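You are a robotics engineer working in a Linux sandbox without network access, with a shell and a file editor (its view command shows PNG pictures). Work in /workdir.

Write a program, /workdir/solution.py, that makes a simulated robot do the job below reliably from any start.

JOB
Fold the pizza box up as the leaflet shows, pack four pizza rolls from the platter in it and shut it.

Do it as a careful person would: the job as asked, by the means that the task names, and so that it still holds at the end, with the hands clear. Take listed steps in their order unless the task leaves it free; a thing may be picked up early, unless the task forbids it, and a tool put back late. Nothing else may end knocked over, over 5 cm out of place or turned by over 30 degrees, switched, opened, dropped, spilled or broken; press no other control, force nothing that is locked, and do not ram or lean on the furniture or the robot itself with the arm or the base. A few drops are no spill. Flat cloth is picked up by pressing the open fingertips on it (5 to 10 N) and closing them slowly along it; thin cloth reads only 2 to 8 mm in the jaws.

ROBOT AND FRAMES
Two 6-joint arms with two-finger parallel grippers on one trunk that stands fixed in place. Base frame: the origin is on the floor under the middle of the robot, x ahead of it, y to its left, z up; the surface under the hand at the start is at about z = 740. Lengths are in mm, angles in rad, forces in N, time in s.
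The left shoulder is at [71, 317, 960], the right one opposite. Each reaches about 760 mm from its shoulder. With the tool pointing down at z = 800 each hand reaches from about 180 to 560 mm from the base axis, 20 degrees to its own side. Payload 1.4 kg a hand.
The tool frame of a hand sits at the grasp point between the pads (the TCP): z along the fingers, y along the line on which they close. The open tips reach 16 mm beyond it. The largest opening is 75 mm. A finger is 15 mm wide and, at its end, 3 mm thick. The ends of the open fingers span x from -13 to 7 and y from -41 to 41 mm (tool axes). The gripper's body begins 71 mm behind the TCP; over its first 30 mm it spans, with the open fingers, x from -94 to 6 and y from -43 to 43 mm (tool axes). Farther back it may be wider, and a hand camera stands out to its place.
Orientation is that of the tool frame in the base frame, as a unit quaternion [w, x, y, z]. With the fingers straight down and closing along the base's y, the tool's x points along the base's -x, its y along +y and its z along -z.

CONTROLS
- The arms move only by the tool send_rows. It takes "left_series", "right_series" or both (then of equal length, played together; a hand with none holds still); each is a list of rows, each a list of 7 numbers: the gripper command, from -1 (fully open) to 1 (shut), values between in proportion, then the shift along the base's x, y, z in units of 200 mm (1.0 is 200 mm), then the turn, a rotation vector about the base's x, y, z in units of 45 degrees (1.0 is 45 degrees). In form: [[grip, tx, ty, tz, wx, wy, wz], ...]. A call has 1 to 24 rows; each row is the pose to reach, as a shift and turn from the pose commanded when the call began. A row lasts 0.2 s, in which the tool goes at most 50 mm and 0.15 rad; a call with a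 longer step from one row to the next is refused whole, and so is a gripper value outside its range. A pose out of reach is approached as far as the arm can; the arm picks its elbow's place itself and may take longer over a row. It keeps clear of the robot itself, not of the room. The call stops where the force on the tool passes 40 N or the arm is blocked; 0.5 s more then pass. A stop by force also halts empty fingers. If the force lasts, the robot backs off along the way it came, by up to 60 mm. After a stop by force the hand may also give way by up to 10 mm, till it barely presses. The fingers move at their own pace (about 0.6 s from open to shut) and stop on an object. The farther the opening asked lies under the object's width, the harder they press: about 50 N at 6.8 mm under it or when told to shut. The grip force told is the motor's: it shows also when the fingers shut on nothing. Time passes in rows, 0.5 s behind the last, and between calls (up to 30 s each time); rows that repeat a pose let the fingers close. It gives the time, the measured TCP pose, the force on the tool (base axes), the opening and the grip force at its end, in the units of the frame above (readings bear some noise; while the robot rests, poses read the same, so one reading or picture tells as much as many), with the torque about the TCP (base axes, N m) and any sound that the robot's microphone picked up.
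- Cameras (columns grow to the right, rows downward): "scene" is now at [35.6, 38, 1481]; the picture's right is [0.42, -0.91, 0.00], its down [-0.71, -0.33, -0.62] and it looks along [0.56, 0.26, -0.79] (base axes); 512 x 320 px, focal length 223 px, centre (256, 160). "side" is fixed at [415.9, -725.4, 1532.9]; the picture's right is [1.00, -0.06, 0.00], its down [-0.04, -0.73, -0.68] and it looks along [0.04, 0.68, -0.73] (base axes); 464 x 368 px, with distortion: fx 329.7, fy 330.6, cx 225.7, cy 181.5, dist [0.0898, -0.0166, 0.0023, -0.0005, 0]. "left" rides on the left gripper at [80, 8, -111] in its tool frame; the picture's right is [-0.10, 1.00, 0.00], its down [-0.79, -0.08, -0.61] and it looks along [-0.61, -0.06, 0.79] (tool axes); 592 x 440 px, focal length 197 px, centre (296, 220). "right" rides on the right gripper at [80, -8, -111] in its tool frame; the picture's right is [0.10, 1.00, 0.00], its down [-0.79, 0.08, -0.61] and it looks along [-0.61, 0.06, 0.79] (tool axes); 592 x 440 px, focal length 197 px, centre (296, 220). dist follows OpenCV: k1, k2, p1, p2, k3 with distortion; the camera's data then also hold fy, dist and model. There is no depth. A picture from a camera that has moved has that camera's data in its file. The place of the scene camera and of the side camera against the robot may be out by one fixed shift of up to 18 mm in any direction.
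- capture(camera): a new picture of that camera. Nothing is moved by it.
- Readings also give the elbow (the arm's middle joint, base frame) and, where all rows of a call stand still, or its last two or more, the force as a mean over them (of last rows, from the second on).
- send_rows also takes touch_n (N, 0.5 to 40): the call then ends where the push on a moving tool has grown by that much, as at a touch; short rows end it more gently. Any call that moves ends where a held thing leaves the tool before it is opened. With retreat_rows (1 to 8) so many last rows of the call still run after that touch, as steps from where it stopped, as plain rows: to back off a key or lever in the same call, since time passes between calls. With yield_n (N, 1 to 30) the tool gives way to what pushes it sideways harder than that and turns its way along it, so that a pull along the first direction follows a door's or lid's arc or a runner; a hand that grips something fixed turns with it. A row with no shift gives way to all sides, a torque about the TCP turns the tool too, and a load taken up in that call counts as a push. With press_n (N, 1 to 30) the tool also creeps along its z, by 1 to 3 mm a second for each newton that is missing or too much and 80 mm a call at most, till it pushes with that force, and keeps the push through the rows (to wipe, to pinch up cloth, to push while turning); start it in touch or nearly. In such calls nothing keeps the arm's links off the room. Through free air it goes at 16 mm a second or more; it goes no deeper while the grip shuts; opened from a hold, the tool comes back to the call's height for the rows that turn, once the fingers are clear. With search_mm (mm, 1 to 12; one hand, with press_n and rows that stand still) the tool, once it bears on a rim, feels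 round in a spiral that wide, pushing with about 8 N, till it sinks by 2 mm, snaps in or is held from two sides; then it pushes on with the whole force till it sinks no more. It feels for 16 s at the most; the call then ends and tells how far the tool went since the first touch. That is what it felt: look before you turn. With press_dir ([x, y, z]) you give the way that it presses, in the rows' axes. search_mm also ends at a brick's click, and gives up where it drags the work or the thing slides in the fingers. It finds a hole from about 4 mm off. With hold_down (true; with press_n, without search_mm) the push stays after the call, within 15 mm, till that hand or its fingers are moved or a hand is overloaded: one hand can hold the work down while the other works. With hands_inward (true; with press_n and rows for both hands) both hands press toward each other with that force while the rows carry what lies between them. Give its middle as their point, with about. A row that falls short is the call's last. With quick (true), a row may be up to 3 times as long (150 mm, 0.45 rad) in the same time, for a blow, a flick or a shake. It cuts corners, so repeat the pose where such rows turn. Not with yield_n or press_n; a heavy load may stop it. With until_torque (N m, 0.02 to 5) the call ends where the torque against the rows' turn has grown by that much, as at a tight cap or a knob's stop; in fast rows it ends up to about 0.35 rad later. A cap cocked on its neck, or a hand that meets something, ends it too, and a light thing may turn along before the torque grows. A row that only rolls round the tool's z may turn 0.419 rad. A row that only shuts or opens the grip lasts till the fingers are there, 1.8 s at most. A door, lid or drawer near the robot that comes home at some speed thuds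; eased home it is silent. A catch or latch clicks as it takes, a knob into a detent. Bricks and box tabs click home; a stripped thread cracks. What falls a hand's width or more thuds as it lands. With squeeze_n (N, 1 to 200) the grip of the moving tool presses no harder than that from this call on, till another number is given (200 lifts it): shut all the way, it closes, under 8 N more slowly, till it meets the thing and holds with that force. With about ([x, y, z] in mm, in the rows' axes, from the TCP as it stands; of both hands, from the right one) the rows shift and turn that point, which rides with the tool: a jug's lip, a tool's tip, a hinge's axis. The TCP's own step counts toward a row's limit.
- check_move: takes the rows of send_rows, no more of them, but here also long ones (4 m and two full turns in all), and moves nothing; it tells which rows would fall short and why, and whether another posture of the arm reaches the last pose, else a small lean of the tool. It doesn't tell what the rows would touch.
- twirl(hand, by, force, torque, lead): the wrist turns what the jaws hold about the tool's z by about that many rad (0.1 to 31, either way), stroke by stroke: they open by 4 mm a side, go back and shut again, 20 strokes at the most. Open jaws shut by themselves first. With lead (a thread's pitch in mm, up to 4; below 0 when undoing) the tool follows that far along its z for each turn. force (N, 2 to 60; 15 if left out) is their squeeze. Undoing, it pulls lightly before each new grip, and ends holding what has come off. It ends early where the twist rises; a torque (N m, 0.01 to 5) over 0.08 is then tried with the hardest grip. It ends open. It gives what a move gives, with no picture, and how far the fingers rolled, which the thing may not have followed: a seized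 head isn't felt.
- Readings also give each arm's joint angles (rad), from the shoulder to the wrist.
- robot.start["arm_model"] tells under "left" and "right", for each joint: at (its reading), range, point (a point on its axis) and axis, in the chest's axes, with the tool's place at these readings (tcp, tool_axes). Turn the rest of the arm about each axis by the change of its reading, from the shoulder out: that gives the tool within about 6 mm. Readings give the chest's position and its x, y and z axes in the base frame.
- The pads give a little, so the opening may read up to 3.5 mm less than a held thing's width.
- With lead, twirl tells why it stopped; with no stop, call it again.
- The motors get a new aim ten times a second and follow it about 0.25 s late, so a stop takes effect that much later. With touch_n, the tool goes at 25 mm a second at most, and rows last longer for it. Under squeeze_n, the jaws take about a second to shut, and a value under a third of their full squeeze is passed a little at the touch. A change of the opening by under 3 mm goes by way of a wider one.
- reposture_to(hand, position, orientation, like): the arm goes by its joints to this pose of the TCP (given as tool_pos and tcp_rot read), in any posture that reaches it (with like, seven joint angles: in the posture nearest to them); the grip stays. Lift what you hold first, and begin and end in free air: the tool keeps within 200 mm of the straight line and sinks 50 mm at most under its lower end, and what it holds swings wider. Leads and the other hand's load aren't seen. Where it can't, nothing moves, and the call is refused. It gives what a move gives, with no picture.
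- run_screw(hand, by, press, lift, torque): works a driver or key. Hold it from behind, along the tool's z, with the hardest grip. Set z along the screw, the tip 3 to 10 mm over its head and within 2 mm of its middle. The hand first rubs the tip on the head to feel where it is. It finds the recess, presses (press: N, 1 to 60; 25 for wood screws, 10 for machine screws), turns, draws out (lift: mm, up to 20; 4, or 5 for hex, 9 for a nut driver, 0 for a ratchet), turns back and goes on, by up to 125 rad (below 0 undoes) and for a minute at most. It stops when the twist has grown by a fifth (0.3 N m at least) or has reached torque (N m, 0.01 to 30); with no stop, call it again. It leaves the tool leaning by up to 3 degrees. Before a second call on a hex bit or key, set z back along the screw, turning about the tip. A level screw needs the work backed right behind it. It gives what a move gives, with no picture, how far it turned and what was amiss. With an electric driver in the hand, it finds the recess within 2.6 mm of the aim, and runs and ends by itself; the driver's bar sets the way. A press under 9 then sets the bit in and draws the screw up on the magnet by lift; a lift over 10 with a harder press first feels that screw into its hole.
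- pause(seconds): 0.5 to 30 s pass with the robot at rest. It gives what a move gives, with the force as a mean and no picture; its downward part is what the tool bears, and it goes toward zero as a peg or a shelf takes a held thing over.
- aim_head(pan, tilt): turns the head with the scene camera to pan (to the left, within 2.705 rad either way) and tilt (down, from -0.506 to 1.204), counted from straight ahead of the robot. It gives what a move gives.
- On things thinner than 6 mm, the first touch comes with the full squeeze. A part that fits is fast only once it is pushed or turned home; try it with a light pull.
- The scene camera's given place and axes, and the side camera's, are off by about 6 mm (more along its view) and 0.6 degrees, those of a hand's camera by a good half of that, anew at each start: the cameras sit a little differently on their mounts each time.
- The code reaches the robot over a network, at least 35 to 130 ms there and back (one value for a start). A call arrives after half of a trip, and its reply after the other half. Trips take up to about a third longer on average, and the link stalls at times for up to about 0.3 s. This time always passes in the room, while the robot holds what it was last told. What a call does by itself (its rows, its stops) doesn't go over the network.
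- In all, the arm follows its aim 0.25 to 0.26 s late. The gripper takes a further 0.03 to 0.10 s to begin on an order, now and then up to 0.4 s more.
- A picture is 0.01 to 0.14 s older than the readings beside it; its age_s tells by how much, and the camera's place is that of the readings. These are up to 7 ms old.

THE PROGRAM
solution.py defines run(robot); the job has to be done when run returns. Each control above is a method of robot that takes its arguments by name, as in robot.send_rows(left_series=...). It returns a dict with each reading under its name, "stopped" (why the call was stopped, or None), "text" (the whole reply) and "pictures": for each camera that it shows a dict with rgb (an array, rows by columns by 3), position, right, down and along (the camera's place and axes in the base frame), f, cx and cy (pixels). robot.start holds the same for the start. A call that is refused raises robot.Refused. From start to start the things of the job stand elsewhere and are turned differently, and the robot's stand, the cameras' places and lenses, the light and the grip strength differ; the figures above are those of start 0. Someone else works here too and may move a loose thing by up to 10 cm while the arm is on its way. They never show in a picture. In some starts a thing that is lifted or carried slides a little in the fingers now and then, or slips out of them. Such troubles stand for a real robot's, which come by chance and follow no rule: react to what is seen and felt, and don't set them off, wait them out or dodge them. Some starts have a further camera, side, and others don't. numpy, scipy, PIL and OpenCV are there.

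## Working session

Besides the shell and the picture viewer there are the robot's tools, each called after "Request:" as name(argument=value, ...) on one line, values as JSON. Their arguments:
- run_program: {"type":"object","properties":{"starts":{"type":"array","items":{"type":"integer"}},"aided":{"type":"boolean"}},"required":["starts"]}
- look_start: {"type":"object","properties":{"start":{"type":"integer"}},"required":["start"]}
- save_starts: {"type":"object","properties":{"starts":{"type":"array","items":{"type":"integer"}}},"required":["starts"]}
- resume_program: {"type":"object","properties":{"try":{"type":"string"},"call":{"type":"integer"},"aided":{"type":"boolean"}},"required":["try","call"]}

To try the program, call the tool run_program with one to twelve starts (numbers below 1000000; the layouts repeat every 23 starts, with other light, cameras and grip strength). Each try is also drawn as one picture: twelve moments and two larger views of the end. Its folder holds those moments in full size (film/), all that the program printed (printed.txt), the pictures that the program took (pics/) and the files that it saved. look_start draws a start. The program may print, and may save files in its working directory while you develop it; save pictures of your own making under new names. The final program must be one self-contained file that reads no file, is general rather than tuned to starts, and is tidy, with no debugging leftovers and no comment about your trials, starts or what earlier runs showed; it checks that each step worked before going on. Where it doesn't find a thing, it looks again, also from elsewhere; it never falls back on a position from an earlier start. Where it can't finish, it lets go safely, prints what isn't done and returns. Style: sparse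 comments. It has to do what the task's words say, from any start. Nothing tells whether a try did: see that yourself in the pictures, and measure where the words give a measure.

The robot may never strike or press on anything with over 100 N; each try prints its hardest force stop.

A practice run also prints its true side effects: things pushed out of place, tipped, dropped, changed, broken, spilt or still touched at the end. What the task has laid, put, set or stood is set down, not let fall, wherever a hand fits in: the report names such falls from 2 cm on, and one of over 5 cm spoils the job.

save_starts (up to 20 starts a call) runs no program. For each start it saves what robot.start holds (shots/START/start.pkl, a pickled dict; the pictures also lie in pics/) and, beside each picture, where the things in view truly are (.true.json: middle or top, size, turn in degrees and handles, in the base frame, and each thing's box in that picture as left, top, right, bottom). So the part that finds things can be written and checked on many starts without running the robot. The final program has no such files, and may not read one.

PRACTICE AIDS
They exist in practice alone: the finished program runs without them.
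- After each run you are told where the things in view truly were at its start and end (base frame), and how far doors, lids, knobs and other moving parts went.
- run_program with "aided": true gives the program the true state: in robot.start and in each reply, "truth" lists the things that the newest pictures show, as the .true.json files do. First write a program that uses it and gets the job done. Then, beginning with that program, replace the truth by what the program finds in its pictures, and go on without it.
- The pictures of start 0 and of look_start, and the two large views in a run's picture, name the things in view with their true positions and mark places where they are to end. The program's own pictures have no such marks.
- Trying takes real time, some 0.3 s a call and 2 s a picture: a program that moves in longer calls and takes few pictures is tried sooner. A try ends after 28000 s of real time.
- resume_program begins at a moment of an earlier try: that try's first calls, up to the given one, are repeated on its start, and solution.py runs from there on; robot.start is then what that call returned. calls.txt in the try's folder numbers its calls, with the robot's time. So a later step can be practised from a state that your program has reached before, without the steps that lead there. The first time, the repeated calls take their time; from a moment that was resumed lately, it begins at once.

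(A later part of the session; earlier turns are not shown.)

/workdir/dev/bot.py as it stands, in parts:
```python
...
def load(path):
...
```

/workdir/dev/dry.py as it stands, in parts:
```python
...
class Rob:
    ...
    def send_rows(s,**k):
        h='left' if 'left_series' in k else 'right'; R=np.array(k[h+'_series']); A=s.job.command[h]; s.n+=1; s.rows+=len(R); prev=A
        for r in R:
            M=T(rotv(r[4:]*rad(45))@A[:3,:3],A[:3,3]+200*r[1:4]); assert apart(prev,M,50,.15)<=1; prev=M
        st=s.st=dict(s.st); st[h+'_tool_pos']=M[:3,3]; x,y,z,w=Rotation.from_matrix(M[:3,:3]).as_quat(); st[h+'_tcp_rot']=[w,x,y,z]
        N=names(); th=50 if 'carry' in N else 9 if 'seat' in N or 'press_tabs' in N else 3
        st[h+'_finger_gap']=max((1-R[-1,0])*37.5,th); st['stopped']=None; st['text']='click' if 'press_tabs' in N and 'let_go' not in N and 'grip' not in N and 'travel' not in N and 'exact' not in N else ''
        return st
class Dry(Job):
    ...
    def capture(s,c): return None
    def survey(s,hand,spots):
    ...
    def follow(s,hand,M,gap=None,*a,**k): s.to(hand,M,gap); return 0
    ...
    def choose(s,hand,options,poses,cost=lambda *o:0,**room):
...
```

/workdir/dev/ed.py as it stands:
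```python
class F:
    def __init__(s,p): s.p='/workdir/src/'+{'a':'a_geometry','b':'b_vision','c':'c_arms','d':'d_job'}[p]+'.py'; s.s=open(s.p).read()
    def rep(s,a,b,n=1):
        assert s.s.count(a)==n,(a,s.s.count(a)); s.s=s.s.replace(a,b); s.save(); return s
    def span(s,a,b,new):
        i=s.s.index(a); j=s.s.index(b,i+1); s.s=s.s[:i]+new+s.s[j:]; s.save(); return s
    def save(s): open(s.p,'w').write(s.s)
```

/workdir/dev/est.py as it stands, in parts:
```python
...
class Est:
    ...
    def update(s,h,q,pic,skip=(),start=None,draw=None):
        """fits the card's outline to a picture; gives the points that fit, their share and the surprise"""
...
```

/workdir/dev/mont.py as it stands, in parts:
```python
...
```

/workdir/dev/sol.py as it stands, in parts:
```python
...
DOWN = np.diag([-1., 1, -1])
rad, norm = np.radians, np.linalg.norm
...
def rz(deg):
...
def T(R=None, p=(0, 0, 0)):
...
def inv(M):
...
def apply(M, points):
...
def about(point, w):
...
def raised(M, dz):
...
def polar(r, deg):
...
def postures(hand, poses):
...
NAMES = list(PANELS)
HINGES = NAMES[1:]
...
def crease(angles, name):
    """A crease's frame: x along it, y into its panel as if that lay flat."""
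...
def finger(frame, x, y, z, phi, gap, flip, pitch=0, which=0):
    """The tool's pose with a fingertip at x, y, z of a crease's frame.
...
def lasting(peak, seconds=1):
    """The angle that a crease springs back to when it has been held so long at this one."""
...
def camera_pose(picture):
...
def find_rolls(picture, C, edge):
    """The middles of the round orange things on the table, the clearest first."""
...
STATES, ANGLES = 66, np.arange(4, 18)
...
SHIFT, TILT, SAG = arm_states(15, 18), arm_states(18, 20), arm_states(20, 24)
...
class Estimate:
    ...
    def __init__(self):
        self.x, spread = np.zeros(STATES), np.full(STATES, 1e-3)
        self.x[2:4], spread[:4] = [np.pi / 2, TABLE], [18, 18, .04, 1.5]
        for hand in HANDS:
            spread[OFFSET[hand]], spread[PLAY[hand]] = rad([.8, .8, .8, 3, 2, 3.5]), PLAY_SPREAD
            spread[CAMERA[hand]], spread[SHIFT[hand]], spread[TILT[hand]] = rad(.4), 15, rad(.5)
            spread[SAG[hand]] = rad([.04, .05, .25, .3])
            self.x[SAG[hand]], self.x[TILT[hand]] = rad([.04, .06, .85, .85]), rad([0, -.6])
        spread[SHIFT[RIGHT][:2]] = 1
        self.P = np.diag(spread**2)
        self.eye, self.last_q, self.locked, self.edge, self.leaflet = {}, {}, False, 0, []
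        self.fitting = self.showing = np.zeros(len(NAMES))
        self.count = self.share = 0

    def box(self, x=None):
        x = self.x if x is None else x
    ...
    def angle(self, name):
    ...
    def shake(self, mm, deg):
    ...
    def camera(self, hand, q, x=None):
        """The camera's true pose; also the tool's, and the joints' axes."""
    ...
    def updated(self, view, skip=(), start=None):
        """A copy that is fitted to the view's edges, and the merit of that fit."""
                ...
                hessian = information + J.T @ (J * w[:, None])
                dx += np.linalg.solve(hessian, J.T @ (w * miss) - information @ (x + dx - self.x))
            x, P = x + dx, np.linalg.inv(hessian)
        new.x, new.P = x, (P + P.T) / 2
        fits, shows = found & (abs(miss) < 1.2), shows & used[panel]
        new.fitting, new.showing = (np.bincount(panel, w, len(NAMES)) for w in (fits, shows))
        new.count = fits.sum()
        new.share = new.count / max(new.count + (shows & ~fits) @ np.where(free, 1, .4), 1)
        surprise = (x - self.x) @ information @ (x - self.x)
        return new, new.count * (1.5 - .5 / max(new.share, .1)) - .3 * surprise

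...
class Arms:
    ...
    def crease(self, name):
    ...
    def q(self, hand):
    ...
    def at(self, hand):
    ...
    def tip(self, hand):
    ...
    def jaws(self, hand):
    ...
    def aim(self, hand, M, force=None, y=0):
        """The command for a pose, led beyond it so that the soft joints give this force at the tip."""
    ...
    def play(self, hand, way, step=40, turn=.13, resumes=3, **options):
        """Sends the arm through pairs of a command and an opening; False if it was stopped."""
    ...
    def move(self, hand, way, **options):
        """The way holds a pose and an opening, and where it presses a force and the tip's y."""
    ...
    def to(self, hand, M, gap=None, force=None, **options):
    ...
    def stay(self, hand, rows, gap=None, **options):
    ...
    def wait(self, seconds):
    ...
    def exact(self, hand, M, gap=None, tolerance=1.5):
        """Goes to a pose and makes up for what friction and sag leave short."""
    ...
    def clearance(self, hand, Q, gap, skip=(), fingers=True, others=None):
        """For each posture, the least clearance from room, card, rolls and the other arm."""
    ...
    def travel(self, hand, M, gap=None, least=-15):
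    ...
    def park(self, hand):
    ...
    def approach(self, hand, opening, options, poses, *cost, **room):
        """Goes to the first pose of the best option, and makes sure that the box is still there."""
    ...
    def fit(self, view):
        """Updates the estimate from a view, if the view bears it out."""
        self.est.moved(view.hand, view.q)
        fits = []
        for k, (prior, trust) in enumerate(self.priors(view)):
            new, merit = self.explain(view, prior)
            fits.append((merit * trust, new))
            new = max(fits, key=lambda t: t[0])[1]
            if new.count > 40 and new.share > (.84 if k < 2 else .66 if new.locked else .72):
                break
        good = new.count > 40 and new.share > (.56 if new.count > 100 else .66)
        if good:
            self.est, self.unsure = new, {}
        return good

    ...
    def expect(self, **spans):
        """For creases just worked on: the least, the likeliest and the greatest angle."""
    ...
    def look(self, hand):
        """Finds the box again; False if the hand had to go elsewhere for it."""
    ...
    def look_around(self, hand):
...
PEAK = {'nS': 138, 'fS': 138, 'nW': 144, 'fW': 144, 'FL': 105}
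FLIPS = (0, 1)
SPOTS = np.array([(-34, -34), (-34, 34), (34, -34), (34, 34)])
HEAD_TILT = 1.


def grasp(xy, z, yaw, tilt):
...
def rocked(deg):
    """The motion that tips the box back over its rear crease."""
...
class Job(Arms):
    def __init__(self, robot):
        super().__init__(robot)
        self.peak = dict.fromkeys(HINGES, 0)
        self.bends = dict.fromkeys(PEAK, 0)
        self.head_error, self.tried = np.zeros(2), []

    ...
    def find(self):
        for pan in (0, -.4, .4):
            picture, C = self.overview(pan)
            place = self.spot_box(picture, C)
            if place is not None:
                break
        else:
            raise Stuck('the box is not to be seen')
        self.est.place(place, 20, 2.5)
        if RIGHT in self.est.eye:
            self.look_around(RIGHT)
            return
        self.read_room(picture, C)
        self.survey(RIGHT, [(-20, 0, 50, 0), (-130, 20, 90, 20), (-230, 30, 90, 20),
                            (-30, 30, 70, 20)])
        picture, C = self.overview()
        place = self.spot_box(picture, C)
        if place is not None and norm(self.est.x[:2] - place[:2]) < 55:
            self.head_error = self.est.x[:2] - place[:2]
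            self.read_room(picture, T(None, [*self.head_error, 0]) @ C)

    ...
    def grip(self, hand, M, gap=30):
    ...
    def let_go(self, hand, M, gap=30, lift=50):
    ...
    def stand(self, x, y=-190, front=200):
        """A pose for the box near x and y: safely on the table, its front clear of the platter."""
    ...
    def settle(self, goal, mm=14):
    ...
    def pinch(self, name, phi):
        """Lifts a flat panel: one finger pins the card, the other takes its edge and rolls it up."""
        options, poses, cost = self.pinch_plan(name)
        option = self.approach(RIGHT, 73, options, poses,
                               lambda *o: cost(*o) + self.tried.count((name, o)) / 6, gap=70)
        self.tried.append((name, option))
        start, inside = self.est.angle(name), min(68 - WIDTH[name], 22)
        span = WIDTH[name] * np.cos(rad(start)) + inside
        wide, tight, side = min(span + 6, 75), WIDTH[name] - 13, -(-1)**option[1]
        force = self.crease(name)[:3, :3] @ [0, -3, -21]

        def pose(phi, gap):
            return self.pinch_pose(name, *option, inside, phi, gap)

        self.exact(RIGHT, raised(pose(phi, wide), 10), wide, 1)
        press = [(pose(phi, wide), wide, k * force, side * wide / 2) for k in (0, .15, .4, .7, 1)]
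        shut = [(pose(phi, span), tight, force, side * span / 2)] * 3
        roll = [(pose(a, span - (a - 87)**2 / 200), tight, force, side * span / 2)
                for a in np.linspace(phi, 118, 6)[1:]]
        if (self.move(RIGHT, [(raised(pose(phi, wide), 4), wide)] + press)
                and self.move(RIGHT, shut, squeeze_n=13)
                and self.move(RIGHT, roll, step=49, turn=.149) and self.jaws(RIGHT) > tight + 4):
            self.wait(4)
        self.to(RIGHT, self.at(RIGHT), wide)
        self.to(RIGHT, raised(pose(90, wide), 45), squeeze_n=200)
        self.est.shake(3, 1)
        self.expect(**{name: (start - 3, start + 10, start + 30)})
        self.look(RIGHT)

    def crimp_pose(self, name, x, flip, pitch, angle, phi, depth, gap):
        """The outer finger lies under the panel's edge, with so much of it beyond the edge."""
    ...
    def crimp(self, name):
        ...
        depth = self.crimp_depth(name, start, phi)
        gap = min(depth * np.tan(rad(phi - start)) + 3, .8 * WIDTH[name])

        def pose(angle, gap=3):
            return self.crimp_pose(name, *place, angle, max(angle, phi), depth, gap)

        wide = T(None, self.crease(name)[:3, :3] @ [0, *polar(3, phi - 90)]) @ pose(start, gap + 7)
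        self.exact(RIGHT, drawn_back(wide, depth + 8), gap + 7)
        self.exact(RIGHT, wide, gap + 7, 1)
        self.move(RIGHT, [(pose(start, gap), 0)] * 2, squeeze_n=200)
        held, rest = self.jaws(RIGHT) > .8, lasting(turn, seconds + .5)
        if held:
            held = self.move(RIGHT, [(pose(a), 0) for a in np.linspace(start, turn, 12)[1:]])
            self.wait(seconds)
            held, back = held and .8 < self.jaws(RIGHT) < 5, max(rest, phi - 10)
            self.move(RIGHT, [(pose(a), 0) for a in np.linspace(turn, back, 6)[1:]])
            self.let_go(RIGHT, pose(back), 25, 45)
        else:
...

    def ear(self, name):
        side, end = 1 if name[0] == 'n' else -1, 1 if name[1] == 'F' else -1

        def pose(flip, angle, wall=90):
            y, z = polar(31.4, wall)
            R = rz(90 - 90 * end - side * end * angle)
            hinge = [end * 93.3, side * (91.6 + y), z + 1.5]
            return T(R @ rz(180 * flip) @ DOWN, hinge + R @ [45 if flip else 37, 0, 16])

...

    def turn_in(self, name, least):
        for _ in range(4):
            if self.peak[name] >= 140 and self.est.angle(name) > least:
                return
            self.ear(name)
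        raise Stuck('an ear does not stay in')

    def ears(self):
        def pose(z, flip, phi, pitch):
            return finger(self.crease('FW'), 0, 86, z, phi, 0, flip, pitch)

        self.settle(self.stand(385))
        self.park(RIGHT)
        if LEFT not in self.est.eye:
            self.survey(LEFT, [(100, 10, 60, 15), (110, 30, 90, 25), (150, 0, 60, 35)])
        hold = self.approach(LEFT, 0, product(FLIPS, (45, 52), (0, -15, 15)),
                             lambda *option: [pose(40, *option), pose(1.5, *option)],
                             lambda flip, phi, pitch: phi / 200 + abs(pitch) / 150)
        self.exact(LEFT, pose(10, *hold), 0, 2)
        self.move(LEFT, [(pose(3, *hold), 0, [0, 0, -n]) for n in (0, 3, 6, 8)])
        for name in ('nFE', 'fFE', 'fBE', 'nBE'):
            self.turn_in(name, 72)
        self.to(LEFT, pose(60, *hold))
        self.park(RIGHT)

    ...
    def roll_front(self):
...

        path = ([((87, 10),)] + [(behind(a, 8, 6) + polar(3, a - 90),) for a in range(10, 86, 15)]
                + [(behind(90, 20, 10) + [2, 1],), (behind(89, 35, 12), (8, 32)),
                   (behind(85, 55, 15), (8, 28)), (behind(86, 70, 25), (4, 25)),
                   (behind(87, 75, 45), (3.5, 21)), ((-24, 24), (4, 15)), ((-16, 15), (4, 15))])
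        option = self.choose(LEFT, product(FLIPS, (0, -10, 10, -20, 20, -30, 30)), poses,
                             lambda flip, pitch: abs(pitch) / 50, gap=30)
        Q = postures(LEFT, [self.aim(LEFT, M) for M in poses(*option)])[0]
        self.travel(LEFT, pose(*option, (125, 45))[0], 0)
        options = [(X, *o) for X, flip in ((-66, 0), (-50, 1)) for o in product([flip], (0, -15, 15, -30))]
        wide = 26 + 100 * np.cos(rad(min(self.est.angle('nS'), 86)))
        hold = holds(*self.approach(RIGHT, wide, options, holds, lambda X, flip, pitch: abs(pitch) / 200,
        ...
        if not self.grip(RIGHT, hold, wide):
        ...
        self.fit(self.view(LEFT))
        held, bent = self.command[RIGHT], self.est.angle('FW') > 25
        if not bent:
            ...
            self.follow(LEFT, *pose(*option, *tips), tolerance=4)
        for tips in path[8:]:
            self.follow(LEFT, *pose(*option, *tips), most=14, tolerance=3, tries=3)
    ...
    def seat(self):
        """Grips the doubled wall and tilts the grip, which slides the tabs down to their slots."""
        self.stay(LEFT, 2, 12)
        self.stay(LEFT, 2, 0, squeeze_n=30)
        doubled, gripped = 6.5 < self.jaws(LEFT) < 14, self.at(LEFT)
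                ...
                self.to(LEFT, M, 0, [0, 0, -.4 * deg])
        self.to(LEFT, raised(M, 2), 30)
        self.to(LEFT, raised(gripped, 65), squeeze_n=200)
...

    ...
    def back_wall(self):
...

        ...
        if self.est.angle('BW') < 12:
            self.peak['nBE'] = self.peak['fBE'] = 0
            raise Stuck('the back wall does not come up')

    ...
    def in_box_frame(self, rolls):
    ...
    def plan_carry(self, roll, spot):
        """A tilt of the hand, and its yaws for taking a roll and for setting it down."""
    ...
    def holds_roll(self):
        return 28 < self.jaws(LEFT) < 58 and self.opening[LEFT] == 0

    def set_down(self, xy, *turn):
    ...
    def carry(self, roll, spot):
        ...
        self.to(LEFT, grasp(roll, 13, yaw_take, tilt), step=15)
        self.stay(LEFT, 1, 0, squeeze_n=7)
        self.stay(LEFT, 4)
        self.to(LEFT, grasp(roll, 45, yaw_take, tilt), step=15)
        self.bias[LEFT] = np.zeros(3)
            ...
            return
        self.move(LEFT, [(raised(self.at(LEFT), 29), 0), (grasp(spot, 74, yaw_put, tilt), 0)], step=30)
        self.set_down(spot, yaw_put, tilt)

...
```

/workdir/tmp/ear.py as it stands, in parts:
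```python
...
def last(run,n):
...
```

```bash
cd /workdir; cat > tmp/e3.py <<'E'
import sys; sys.path.insert(0,'dev')
from ed import F
b=F('b')
b.rep("self.count = self.share = 0\n\n    def box","self.count = self.share = self.surprise = 0\n\n    def box")
b.rep("""        surprise = (x - self.x) @ information @ (x - self.x)
        return new, new.count * (1.5 - .5 / max(new.share, .1)) - .3 * surprise""","""        new.surprise = (x - self.x) @ information @ (x - self.x)
        return new, new.count * (1.5 - .5 / max(new.share, .1)) - .3 * new.surprise""")
c=F('c')
c.rep("""            fits.append((merit * trust, new))
""","""            fits.append((merit * trust, new))
            if trust < .85:  # the arm's errors may account for what looks like a move of the box
                unmoved = copy.deepcopy(self.est)
                unmoved.x[ANGLES] = prior.x[ANGLES]
                new, merit = unmoved.updated(view, start=new.x)
                fits.append((merit * (new.surprise < 30), new))
""")
d=F('d')
d.rep("""        if RIGHT in self.est.eye:
            self.look_around(RIGHT)""","""        if RIGHT in self.est.eye:
            self.est.P[SHIFT[LEFT][:2], SHIFT[LEFT][:2]] += 12**2
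            self.look_around(RIGHT)""")
d.rep("""        self.exact(RIGHT, wide, gap + 7, 1)
""","""        self.to(RIGHT, wide, step=5)
        self.exact(RIGHT, wide, gap + 7, 1.3)
""")
d.span("    def ear(self, name):","    def turn_in(",'''    def ear_pose(self, name, flip, angle, wall=90):
        side, end = 1 if name[0] == 'n' else -1, 1 if name[1] == 'F' else -1
        y, z = polar(31.4, wall)
        R = rz(90 - 90 * end - side * end * angle)
        hinge = [end * 93.3, side * (91.6 + y), z + 1.5]
        return T(R @ rz(180 * flip) @ DOWN, hinge + R @ [45 if flip else 37, 0, 16])

    def ear_plan(self, name):
        """The fingers come down astride the ear, turned ahead by a lead that spares the wrist."""
        def poses(flip, lead, top):
            start, wall = self.est.angle(name), self.est.angle(name[0] + 'S')
            swing = [self.ear_pose(name, flip, a) for a in np.linspace(start + lead, top, 9)]
            astride = T(swing[0][:3, :3], self.ear_pose(name, flip, start, wall)[:3, 3])
            return [raised(astride, 40), astride] + swing

        return (product(FLIPS, (0, 8, 16, 24, 32, 40), (162, 155, 148, 140)), poses,
                lambda flip, lead, top: lead / 100 - top / 50)

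    def ear(self, name):
        def swing(a, b):
            return self.move(RIGHT, [(self.ear_pose(name, flip, angle), 0) for angle in
                                     np.linspace(a, b, int(abs(b - a) / 8) + 2)[1:]], turn=.149)

        options, poses, cost = self.ear_plan(name)
        flip, lead, top = self.approach(RIGHT, 32, options, poses, cost)
        start, astride = self.est.angle(name), poses(flip, lead, top)[1]
        rest = start + lead
        self.exact(RIGHT, raised(astride, 24), 32, 2)
        self.to(RIGHT, astride, step=15)
        held = self.grip(RIGHT, self.ear_pose(name, flip, rest, self.est.angle(name[0] + 'S')), 32)
        if held:
            if swing(rest, top):
                self.wait(1)
                self.bends[name] += self.jaws(RIGHT) > .8
            rest = lasting(top)
            swing(top, rest)
        self.let_go(RIGHT, self.ear_pose(name, flip, rest, 86), 26, 40)
        self.est.shake(4, 2)
        self.expect(**{name: (rest - 18, rest, rest + 9) if held else (start - 9, start, rest + 9)})
        self.look(RIGHT)

''')
d.rep("if self.peak[name] >= 140 and self.est.angle(name) > least:","if self.bends[name] and self.est.angle(name) > least:")
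d.rep("""        self.peak = dict.fromkeys(HINGES, 0)
        self.bends = dict.fromkeys(PEAK, 0)
""","""        self.bends = dict.fromkeys(HINGES, 0)
""")
d.rep("self.peak['nBE'] = self.peak['fBE'] = 0","self.bends['nBE'] = self.bends['fBE'] = 0")
d.span("        def pose(z, flip, phi, pitch):","        for name in ('nFE', 'fFE', 'fBE', 'nBE'):",'''        """The left hand holds the blank down, out of the way of the right, which turns the ears."""
        def pose(z, x, flip, phi, pitch):
            return finger(self.crease('FW'), x, 88, z, phi, 0, flip, pitch)

        self.settle(self.stand(385))
        self.park(RIGHT)
        if LEFT not in self.est.eye:
            self.survey(LEFT, [(100, 10, 60, 15), (110, 30, 90, 25), (150, 0, 60, 35)])
        self.park(LEFT)
        busy = []
        for options, poses, cost in map(self.ear_plan, ('nFE', 'fFE')):
            busy += poses(*self.choose(RIGHT, options, poses, cost))[1:5]
        Q = postures(RIGHT, [self.aim(RIGHT, M) for M in busy])[0]
        places = (0, -25, 25, -50, 50)
        hold = self.approach(LEFT, 0, product(places, FLIPS, (45, 38, 52), (0, -15, 15)),
                             lambda *option: [pose(40, *option), pose(1.5, *option)],
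                             lambda x, flip, phi, pitch: (abs(x) + abs(phi - 45) + abs(pitch)) / 200,
                             others=Q)
        self.exact(LEFT, pose(10, *hold), 0, 2)
        self.move(LEFT, [(pose(3, *hold), 0, [0, 0, -n]) for n in (0, 3, 6, 8)])
''')
# front: retry path and seating
d.rep("""        self.travel(LEFT, pose(*option, (125, 45))[0], 0)
""","""        bent = sum(map(self.est.angle, ('FW', 'WT', 'IW'))) > 60
        self.travel(LEFT, pose(*option, (125, 75 if bent else 45))[0], 0)
""")
d.span("        held, bent = self.command[RIGHT]","        for tips in path[8:]:","""        held = self.command[RIGHT]
        if bent:
            self.play(RIGHT, [(raised(held, -5), 0)], 8)
            for out in (100, 70, 45, 25, 10):
                self.follow(LEFT, *pose(*option, *np.add(path[8], [out, -out / 15])), tolerance=4)
        else:
            self.play(RIGHT, [(self.box @ rocked(8) @ inv(self.box) @ held, 0)], 8)
            self.exact(LEFT, pose(*option, (118, 13))[0], 0, 2)
            self.to(LEFT, *pose(*option, *path[0]), step=15)
            self.play(RIGHT, [(raised(held, -5), 0)], 8)
            for tips in path[1:8]:
                self.follow(LEFT, *pose(*option, *tips), tolerance=4)
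        self.expect(FW=(0, 54, 90), WT=(0, 48, 90), IW=(0, 30, 66))
""")
d.span("        self.stay(LEFT, 2, 12)\n","        self.to(LEFT, raised(M, 2), 30)","""        def tilted(deg):
            frame = self.crease('FW')
            return frame @ about([0, 1.5, 48], [rad(deg), 0, 0]) @ inv(frame) @ gripped

        self.stay(LEFT, 2, 12)
        self.stay(LEFT, 2, 0, squeeze_n=30)
        M = gripped = self.at(LEFT)
        for deg in (-5, -10, -15, -20):  # lifts an inner wall that drags on the base
            if 12 < self.jaws(LEFT) < 26:
                self.to(LEFT, tilted(deg), 0, squeeze_n=45)
        doubled = 6.5 < self.jaws(LEFT) < 14
        for deg in (4, 8, 12):
            if doubled and not self.clicked:
                M = tilted(deg)
                self.to(LEFT, M, 0, [0, 0, -.4 * deg], squeeze_n=30)
""")
# rolls
d.rep("""        return 28 < self.jaws(LEFT) < 58 and self.opening[LEFT] == 0
""","""        return self.opening[LEFT] == ROLL_GAP and self.last['left_finger_force'] > 1.5
""")
d.rep("""        self.stay(LEFT, 1, 0, squeeze_n=7)
        self.stay(LEFT, 4)
""","""        gaps = [64, *(ROLL_GAP + 3.5 * np.array([4, 3, 2, 1, 0, 0, 0]))]
        self.play(LEFT, [(self.command[LEFT], gap) for gap in gaps], squeeze_n=7)
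""")
d.rep("[(raised(self.at(LEFT), 29), 0), (grasp(spot, 74, yaw_put, tilt), 0)], step=30)","""[(raised(self.at(LEFT), 29), None), (grasp(spot, 74, yaw_put, tilt), None)],
                  step=30)""")
d.rep("HEAD_TILT = 1.\n","ROLL_GAP = 43  # a soft roll is held by this opening with about 5 N\nHEAD_TILT = 1.\n")
E
python3 tmp/e3.py && dev/mk && sed -i "s/st\['stopped'\]=None;/st['stopped']=None; st[h+'_finger_force']=5;/" dev/dry.py && (OMP_NUM_THREADS=1 python3 dev/dry.py -v 10 13 > tmp/d1.txt & OMP_NUM_THREADS=1 python3 dev/dry.py -v 19 15 > tmp/d2.txt; wait); cat tmp/d1.txt tmp/d2.txt | grep  "layout\|ear\|STUCK\|tight\|done\|rror" | cut -c1-150 | tr -s ' ' | tr '\n' ';' | sed 's/;layout/\n\nlayout/g'; for s in 51 53; do grep "look.*carry\|look.*pack\|capture.*carry\|exact.*carry" runs/074_start$s/trace.txt | cut -c1-110 | grep -v set_down; done
```

```text
layout 10 [ 496. -164.] 9 edge 348 rolls 4; ears r (0, 0, 162) 0.96; ears r (1, 8, 162) 0.7; ears l (0, 0, 38, 15) 0.12; ear r (0, 0, 162) 0.96; ear r (1, 8, 162) 0.73; ear r (1, 0, 162) 0.96; ear r (0, 0, 162) 0.97;All done.

layout 13 [ 450. -240.] -21 edge 324 rolls 4; ears r (0, 0, 162) 0.96; ears r (1, 16, 162) 0.95; ears l (0, 0, 38, 15) 0.13; ear r (0, 0, 162) 0.96; ear r (1, 16, 162) 0.98; ear r (1, 0, 162) 0.96; ear r (0, 0, 162) 0.97;All done.

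layout 19 [ 418. -198.] 33 edge 272 rolls 4; ears r (0, 0, 162) 0.96; ears r (1, 16, 162) 0.95; ears l (0, 0, 38, -15) -1.18; ear r (0, 0, 162) 0.96; ear r (1, 16, 162) 0.98; ear r (1, 0, 162) 0.96; ear r (0, 0, 162) 0.97;All done.

layout 15 [ 359. -200.] 21 edge 200 rolls 4; ears r (0, 0, 162) 0.96; ears r (1, 16, 162) 0.95; ears l (0, 0, 38, 15) 0.13; ear r (0, 0, 162) 0.96; ear r (1, 16, 162) 0.98; ear r (1, 0, 162) 0.96; ear r (0, 0, 162) 0.97;All done.;423 capture {'camera': 'left'} carry:1732<pack 
424 t656.9 exact:877<carry<pack l2 [310.1 -69.1  37. ] g71.8/0 F[1. 1. 2.] box[ 365 -156  741],2,0 FW=90 IW=99
425 t657.8 exact:877<carry<pack l1 [311.3 -71.6  37.9] g71.8/0 F[ 1.  1. -0.] box[ 365 -156  741],2,0 FW=90 IW
431 capture {'camera': 'left'} carry:1746<pack 
  look 64 l carry:1746<pack [219] n236 s0.88 hand[-0.2 -0.   0.4] box[ 0.2 -1.  -0.3]  
442 capture {'camera': 'left'} carry:1732<pack 
443 t687.3 exact:877<carry<pack l2 [ 281.  -148.9   38. ] g72.2/0 F[1. 0. 1.] box[ 365 -156  741],2,0 FW=90 IW
449 capture {'camera': 'left'} carry:1746<pack 
  look 65 l carry:1746<pack [268] n278 s0.94 hand[-0.1  1.4 -0.3] box[-0.3 -0.1  0.1]  
460 capture {'camera': 'left'} carry:1732<pack 
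461 t716.8 exact:877<carry<pack l2 [ 364.5 -176.1   39.2] g71.9/0 F[2. 6. 2.] box[ 365 -156  741],2,0 FW=90 IW
462 t717.6 exact:877<carry<pack l1 [ 363.7 -175.4   38.1] g71.9/0 F[-1.  1. -0.] box[ 365 -156  741],2,0 FW=90
468 capture {'camera': 'left'} carry:1746<pack 
  look 66 l carry:1746<pack [147, 148, 155] n165 s0.82 hand[-0.8 -0.4  0.1] box[ 0.1 -0.2 -0. ]  
479 capture {'camera': 'left'} carry:1732<pack 
484 capture {'camera': 'left'} carry:1732<pack 
485 t758.3 exact:877<carry<pack l2 [330.8 -90.5  36.9] g71.9/0 F[1. 1. 2.] box[ 365 -156  741],2,0 FW=90 IW=99
491 capture {'camera': 'left'} carry:1746<pack 
  look 67 l carry:1746<pack [108, 107, 108] n123 s0.80 hand[ 0.1 -0.7  0.3] box[-0.1 -0.   0. ]  
389 capture {'camera': 'left'} carry:1732<pack 
394 capture {'camera': 'left'} carry:1732<pack 
395 t672.7 exact:877<carry<pack l2 [ 328.3 -172.8   38.8] g72.3/0 F[-1. -1.  2.] box[ 387 -147  741],0,0 FW=90
396 t673.6 exact:877<carry<pack l1 [ 325.8 -172.1   36. ] g72.3/0 F[3. 7. 3.] box[ 387 -147  741],0,0 FW=90 IW
402 capture {'camera': 'left'} carry:1746<pack 
  look 57 l carry:1746<pack [206] n217 s0.92 hand[1.7 0.1 0.5] box[-0.6  0.2  0.1]  
414 capture {'camera': 'left'} carry:1732<pack 
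415 t704.4 exact:877<carry<pack l2 [ 358.  -121.4   37.6] g71.7/0 F[-1.  0.  1.] box[ 387 -147  741],0,0 FW=90
416 t705.2 exact:877<carry<pack l1 [ 356.1 -121.2   37.1] g71.7/0 F[ 1. -1.  0.] box[ 387 -147  741],0,0 FW=90
422 capture {'camera': 'left'} carry:1746<pack 
  look 58 l carry:1746<pack [178] n191 s0.88 hand[-0.3  0.4  0.3] box[-0.3  0.   0.1]  
435 capture {'camera': 'left'} carry:1732<pack 
436 t737.6 exact:877<carry<pack l2 [426.2 -95.8  36.7] g71.7/0 F[-0. -1.  2.] box[ 387 -147  741],0,0 FW=90 IW
437 t738.5 exact:877<carry<pack l1 [424.6 -95.1  36.7] g71.7/0 F[ 0. -0.  0.] box[ 387 -147  741],0,0 FW=90 IW
438 t739.3 exact:877<carry<pack l1 [423.1 -95.   36.5] g71.7/0 F[-0.  1.  1.] box[ 387 -147  741],0,0 FW=90 IW
444 capture {'camera': 'left'} carry:1746<pack 
  look 59 l carry:1746<pack [46, 64, 64] n80 s0.74 hand[-0.1 -1.4 -0.2] box[ 2.5 -9.9  0.4]  
458 capture {'camera': 'left'} carry:1732<pack 
459 t772.9 exact:877<carry<pack l2 [ 419.6 -187.4   37.2] g72.0/0 F[ 1. 11.  0.] box[ 387 -147  741],0,0 FW=90
460 t773.7 exact:877<carry<pack l1 [ 418.2 -188.4   34. ] g72.0/0 F[0. 5. 1.] box[ 387 -147  741],0,0 FW=90 IW
461 t774.6 exact:877<carry<pack l1 [ 416.6 -188.3   35.5] g72.0/0 F[-0.  1.  0.] box[ 387 -147  741],0,0 FW=90
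467 capture {'camera': 'left'} carry:1746<pack 
  look 60 l carry:1746<pack [72] n75 s0.99 hand[-0.6 -3.7 -0.1] box[ 2.3  2.9 -0.1]  
```

```bash
cd /workdir; cat > tmp/e4.py <<'E'
import sys; sys.path.insert(0,'dev')
from ed import F
d=F('d')
d.span("    def ears(self):","    # The front wall",'''    def hold_down(self, ear):
        """The left hand presses on the flat inner wall, out of the right hand's way to this ear."""
        def pose(z, x, flip, phi, pitch):
            return finger(self.crease('FW'), x, 88, z, phi, 0, flip, pitch)

        options, poses, cost = self.ear_plan(ear)
        way = poses(*self.choose(RIGHT, options, poses, cost, others=[]))
        Q = postures(RIGHT, [self.aim(RIGHT, M) for M in way[:5]])[0]
        hold = self.approach(LEFT, 0, product((0, -30, 30, -60, 60), FLIPS, (45, 52), (0, -15, 15)),
                             lambda *option: [pose(40, *option), pose(1.5, *option)],
                             lambda x, flip, phi, pitch: (abs(x) + phi + abs(pitch)) / 200, others=Q)
        self.exact(LEFT, pose(10, *hold), 0, 2)
        self.move(LEFT, [(pose(3, *hold), 0, [0, 0, -n]) for n in (0, 3, 6, 8)])

    def ears(self):
        self.settle(self.stand(385))
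        self.park(RIGHT)
        if LEFT not in self.est.eye:
            self.survey(LEFT, [(100, 10, 60, 15), (110, 30, 90, 25), (150, 0, 60, 35)])
        for names in (('fFE', 'fBE', 'nBE'), ('nFE',)):
            self.hold_down(names[0])
            for name in names:
                self.turn_in(name, 72)
            self.to(LEFT, raised(self.at(LEFT), 50))
        self.park(RIGHT)

''')
E
python3 tmp/e4.py && dev/mk && (OMP_NUM_THREADS=1 python3 dev/dry.py -v 10 13 > tmp/d1.txt & OMP_NUM_THREADS=1 python3 dev/dry.py -v 19 15 > tmp/d2.txt; wait); cat tmp/d1.txt tmp/d2.txt | grep  "layout\|ear\|hold\|STUCK\|tight\|done\|rror" | cut -c1-150 | tr -s ' ' | tr '\n' ';' | sed 's/;layout/\n\nlayout/g'
cat > tmp/rl.py <<'E'
import sys,glob; sys.path.insert(0,'dev')
from sol import *
import pickle
np.set_printoptions(precision=0,suppress=True,linewidth=200)
ims=[]
for run,n in (('074_start51',479),('074_start53',389)):
    f=open(f'runs/{run}/log.pkl','rb'); L=[pickle.load(f) for _ in range(n+1)]
    d,_,th=pickle.load(open(f'runs/{run}/ck_shut.pkl','rb'))
    class R: start=d['last']
    j=Job(R); j.__dict__.update(d); j.last=[r for a,k,r in L if a=='send_rows'][-1]
    pic=L[n][2]['pictures']['left']; C=j.est.camera(LEFT,j.q(LEFT))[0]
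    sc=[r['pictures']['scene'] for a,k,r in L if a=='capture' and k['camera']=='scene'][-1]
    print(run,'hand',np.array(find_rolls(pic,C,j.est.edge)),'scene',np.array(find_rolls(sc,T(None,[*j.head_error,0])@camera_pose(sc),j.est.edge)),'err',j.head_error,'tip',apply(j.box,j.tip(LEFT)),sep='\n')
    ims.append(pic['rgb'][::-1,::-1,::-1])
cv2.imwrite('tmp/m.png',np.hstack(ims))
E
python3 tmp/rl.py | tr '\n' ' '
```

```text
layout 10 [ 496. -164.] 9 edge 348 rolls 4; hold_down r (1, 8, 162) 0.7; hold_down l (-60, 0, 45, -15) 0.24; ear r (1, 8, 162) 0.7; ear r (1, 0, 162) 0.96; ear r (0, 0, 162) 0.97; hold_down r (0, 0, 162) 0.98; hold_down l (30, 0, 45, 0) 0.98; ear r (0, 0, 162) 0.98;All done.

layout 13 [ 450. -240.] -21 edge 324 rolls 4; hold_down r (1, 16, 162) 0.95; hold_down l (-60, 0, 45, -15) 0.12; ear r (1, 16, 162) 0.95; ear r (1, 0, 162) 0.96; ear r (0, 0, 162) 0.97; hold_down r (0, 0, 162) 0.98; hold_down l (30, 0, 45, 0) 0.99; ear r (0, 0, 162) 0.98;All done.

layout 19 [ 418. -198.] 33 edge 272 rolls 4; hold_down r (1, 16, 162) 0.95; hold_down l (-60, 0, 45, -15) 0.12; ear r (1, 16, 162) 0.95; ear r (1, 0, 162) 0.96; ear r (0, 0, 162) 0.97; hold_down r (0, 0, 162) 0.98; hold_down l (60, 0, 52, 0) 0.79; ear r (0, 0, 162) 0.98;All done.

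layout 15 [ 359. -200.] 21 edge 200 rolls 4; hold_down r (1, 16, 162) 0.95; hold_down l (-60, 0, 45, -15) 0.12; ear r (1, 16, 162) 0.95; ear r (1, 0, 162) 0.96; ear r (0, 0, 162) 0.97; hold_down r (0, 0, 162) 0.98; hold_down l (30, 0, 45, 0) 0.99; ear r (0, 0, 162) 0.98;All done.;074_start51 hand [[434. 206.]] scene [[ 424.  242.]  [ 378. -182.]  [ 318. -196.]  [ 386. -124.]] err [ -3. -13.] tip [426. 240. 820.] 074_start53 hand [[480. 276.]  [576. 258.]  [566. 168.]  [500. 204.]] scene [[458. 190.]  [564. 258.]  [550. 174.]  [474. 276.]] err [ -5. -10.] tip [464. 191. 820.] 
```

View /workdir/tmp/m.png

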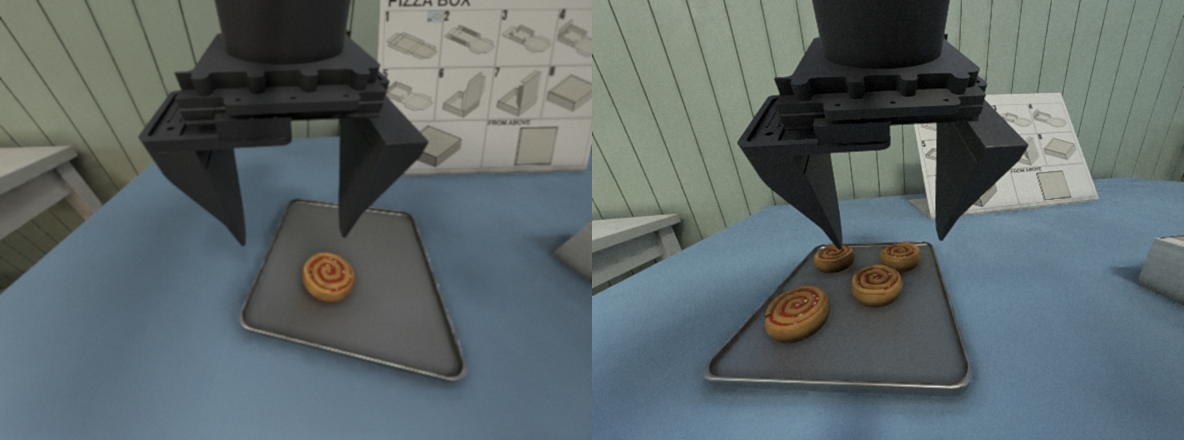

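```bash
cd /workdir; cat > tmp/ear.py <<'E'
import sys,glob; sys.path.insert(0,'dev')
from sol import *
import pickle
np.set_printoptions(precision=0,suppress=True,linewidth=200)
d,_,_=pickle.load(open(f'runs/074_start47/ck_ears.pkl','rb'))
class R: start=d['last']
j=Job(R); j.__dict__.update(d); j.est=pickle.load(open(f'runs/074_start47/v26.pkl','rb'))[0]; print(j.est.x[:3],j.est.angle('fFE'))
pose=lambda z,x,flip,phi,pitch:finger(j.crease('FW'),x,88,z,phi,0,flip,pitch)
options,poses,cost=j.ear_plan('fFE')
for lead in (8,16,24,32):
  way=poses(1,lead,162); Q=postures(RIGHT,[j.aim(RIGHT,M) for M in way[:5]])[0]
  for flip,phi,pitch in product((0,1),(38,45),(0,-20,20)):
    o=[]
    for x in (-75,-60,-30,0):
        q,m=postures(LEFT,[j.aim(LEFT,pose(z,x,flip,phi,pitch)) for z in (1.5,40)])
        o.append([j.clearance(LEFT,q[:1],20,NAMES,False,Q)[0],j.clearance(LEFT,q[1:],20,NAMES,False,Q)[0],j.clearance(LEFT,q,20,NAMES,False,[]).min()] if m>.02 else [np.nan]*3)
    if lead in(16,32) and not np.isnan(o).all(): print(lead,flip,phi,pitch,*np.array(o))
E
python3 tmp/ear.py
```

```text
[ 385. -187.    2.] -0.013276232447183218
16 0 38 0 [15. 10. 14.] [13.  9. 14.] [13.  7. 14.] [14.  7. 14.]
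16 0 38 -20 [4. 4. 4.] [15. 17. 15.] [15. 11. 15.] [15.  1. 15.]
16 0 38 20 [ -9. -14.  -4.] [-4. -9. -4.] [-4.  9. -4.] [-5. 11. -5.]
16 0 45 0 [-4. -2. 25.] [-7. -5. 25.] [-7. -6. 25.] [ 2. -1. 25.]
16 0 45 -20 [4. 4. 4.] [19.  4. 19.] [16. -2. 26.] [  3. -12.  26.]
16 0 45 20 [-28. -27.   4.] [-21. -20.   4.] [-4. -3.  4.] [4. 5. 4.]
32 0 38 0 [15. 10. 14.] [14.  8. 14.] [14.  5. 14.] [14.  5. 14.]
32 0 38 -20 [4. 4. 4.] [15. 17. 15.] [15. 10. 15.] [15.  5. 15.]
32 0 38 20 [-4.  4. -4.] [-4. 11. -4.] [-4. 11. -4.] [-5.  8. -5.]
32 0 45 0 [ 3.  1. 25.] [ 1. -2. 25.] [ 8. -4. 25.] [18. -4. 25.]
32 0 45 -20 [4. 4. 4.] [19.  5. 19.] [18. -5. 26.] [ 12. -10.  26.]
32 0 45 20 [-11. -10.   4.] [-1. -0.  4.] [4. 3. 4.] [4. 1. 4.]
```

```bash
cd /workdir; cat > tmp/e5.py <<'E'
import sys; sys.path.insert(0,'dev')
from ed import F
d=F('d')
d.span("        hold = self.approach(LEFT, 0, product((0, -30","        self.exact(LEFT, pose(10, *hold)","""        hold = self.approach(
            LEFT, 0, product((0, -30, 30, -60, 60), FLIPS, (41, 46, 52), (0, -10, -20, 15)),
            lambda *option: [pose(20, *option), pose(1.5, *option)],
            lambda x, flip, phi, pitch: (abs(x) + abs(phi - 46) + abs(pitch)) / 200, others=Q)
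""")
d.span("    def carry(self, roll, spot):","        self.to(LEFT, grasp(roll, 13","""    def sighted(self, roll, within):
        \"\"\"Where the left hand's camera shows this roll, or None.\"\"\"
        C = self.est.camera(LEFT, self.q(LEFT))[0]
        seen = self.in_box_frame(find_rolls(self.capture(LEFT), C, self.est.edge))
        return next((xy for xy in seen if norm(xy - roll) < within), None)

    def carry(self, roll, spot):
        tilt, yaw_take, yaw_put = self.plan_carry(roll, spot)
        self.travel(LEFT, grasp(roll, 85, yaw_take, tilt), 72)
        for height, within in ((44, 30), (40, 12)):
            roll = self.sighted(roll, within)
            if roll is None:
                return
            self.exact(LEFT, grasp(roll, height, yaw_take, tilt), 72, 2)
""")
E
python3 tmp/e5.py && dev/mk && (OMP_NUM_THREADS=1 python3 dev/dry.py -v 10 13 > tmp/d1.txt & OMP_NUM_THREADS=1 python3 dev/dry.py -v 19 15 > tmp/d2.txt; wait); cat tmp/d1.txt tmp/d2.txt | grep  "layout\|hold_down l\|STUCK\|tight\|done\|rror" | cut -c1-150 | tr -s ' ' | tr '\n' ';' | sed 's/;layout/\n\nlayout/g'; echo; grep -h "look.*pinch" runs/074_start51/trace.txt | head -8 | cut -c1-150;  python3 dev/v.py 074_start51 6,16 2 .55
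```

```text
layout 10 [ 496. -164.] 9 edge 348 rolls 4; hold_down l (30, 0, 41, 0) 0.88; hold_down l (30, 0, 46, 0) 1.0;All done.

layout 13 [ 450. -240.] -21 edge 324 rolls 4; hold_down l (0, 0, 41, 0) 0.85; hold_down l (30, 0, 46, 0) 1.0;All done.

layout 19 [ 418. -198.] 33 edge 272 rolls 4; hold_down l (-30, 0, 41, -20) 0.82; hold_down l (60, 0, 52, 0) 0.84;All done.

layout 15 [ 359. -200.] 21 edge 200 rolls 4; hold_down l (0, 0, 41, 0) 0.85; hold_down l (30, 0, 46, 0) 1.0;All done.;
17 capture {'camera': 'right'} look:1080<approach<pinch 
  look 5 r look:1080<approach<pinch [209] n211 s0.98 hand[ 0.7 -0.5  0.3] box[-0.1 -0.3  0.1]  
28 capture {'camera': 'right'} look:1080<pinch<fold 
  look 6 r look:1080<pinch<fold [116, 190] n191 s0.99 hand[-0.5  0.1  0.1] box[-0.8  1.2 -0.1] nS:29/0 
40 capture {'camera': 'right'} look:1080<approach<pinch 
  look 9 r look:1080<approach<pinch [212] n215 s0.99 hand[-2.2 -0.1  1. ] box[ 1.1 -2.4 -0.2]  
51 capture {'camera': 'right'} look:1080<pinch<fold 
  look 10 r look:1080<pinch<fold [112, 194] n196 s0.99 hand[-0.2 -0.2 -0.4] box[-0.8  1.3 -0.1] nS:4/2 
```

View /workdir/tmp/m.png

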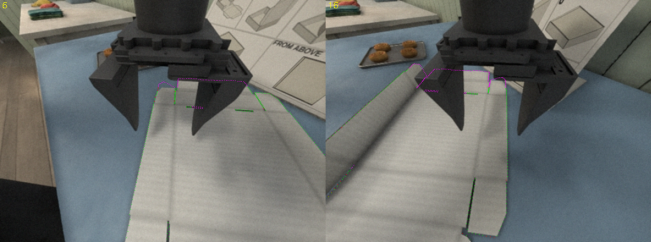

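```bash
cd /workdir; cat > tmp/e6.py <<'E'
import sys; sys.path.insert(0,'dev')
from ed import F
d=F('d')
d.span("        if (self.move(RIGHT, [(raised(pose(phi, wide), 4), wide)] + press)","        self.look(RIGHT)","""        if (self.move(RIGHT, [(raised(pose(phi, wide), 4), wide)] + press)
                and self.move(RIGHT, shut, squeeze_n=13)):
            self.move(RIGHT, roll, step=49, turn=.149)
        held = self.jaws(RIGHT) > tight + 4
        if held:
            self.wait(4)
        self.to(RIGHT, self.at(RIGHT), wide)
        self.to(RIGHT, raised(pose(112, wide), 50), squeeze_n=200)
        self.est.shake(3, 1)
        self.expect(**{name: (start - 3, max(start + 4, 18 * held), start + (27 if held else 15))})
""")
E
python3 tmp/e6.py && dev/cfg troubles=3 && OMP_NUM_THREADS=1 python3 dev/dry.py 7 | tail -4
```

```text
  squeeze nW
  shift [ 362. -158.] 0
All done.
  calls 320 rows 1872 cpu 14
```

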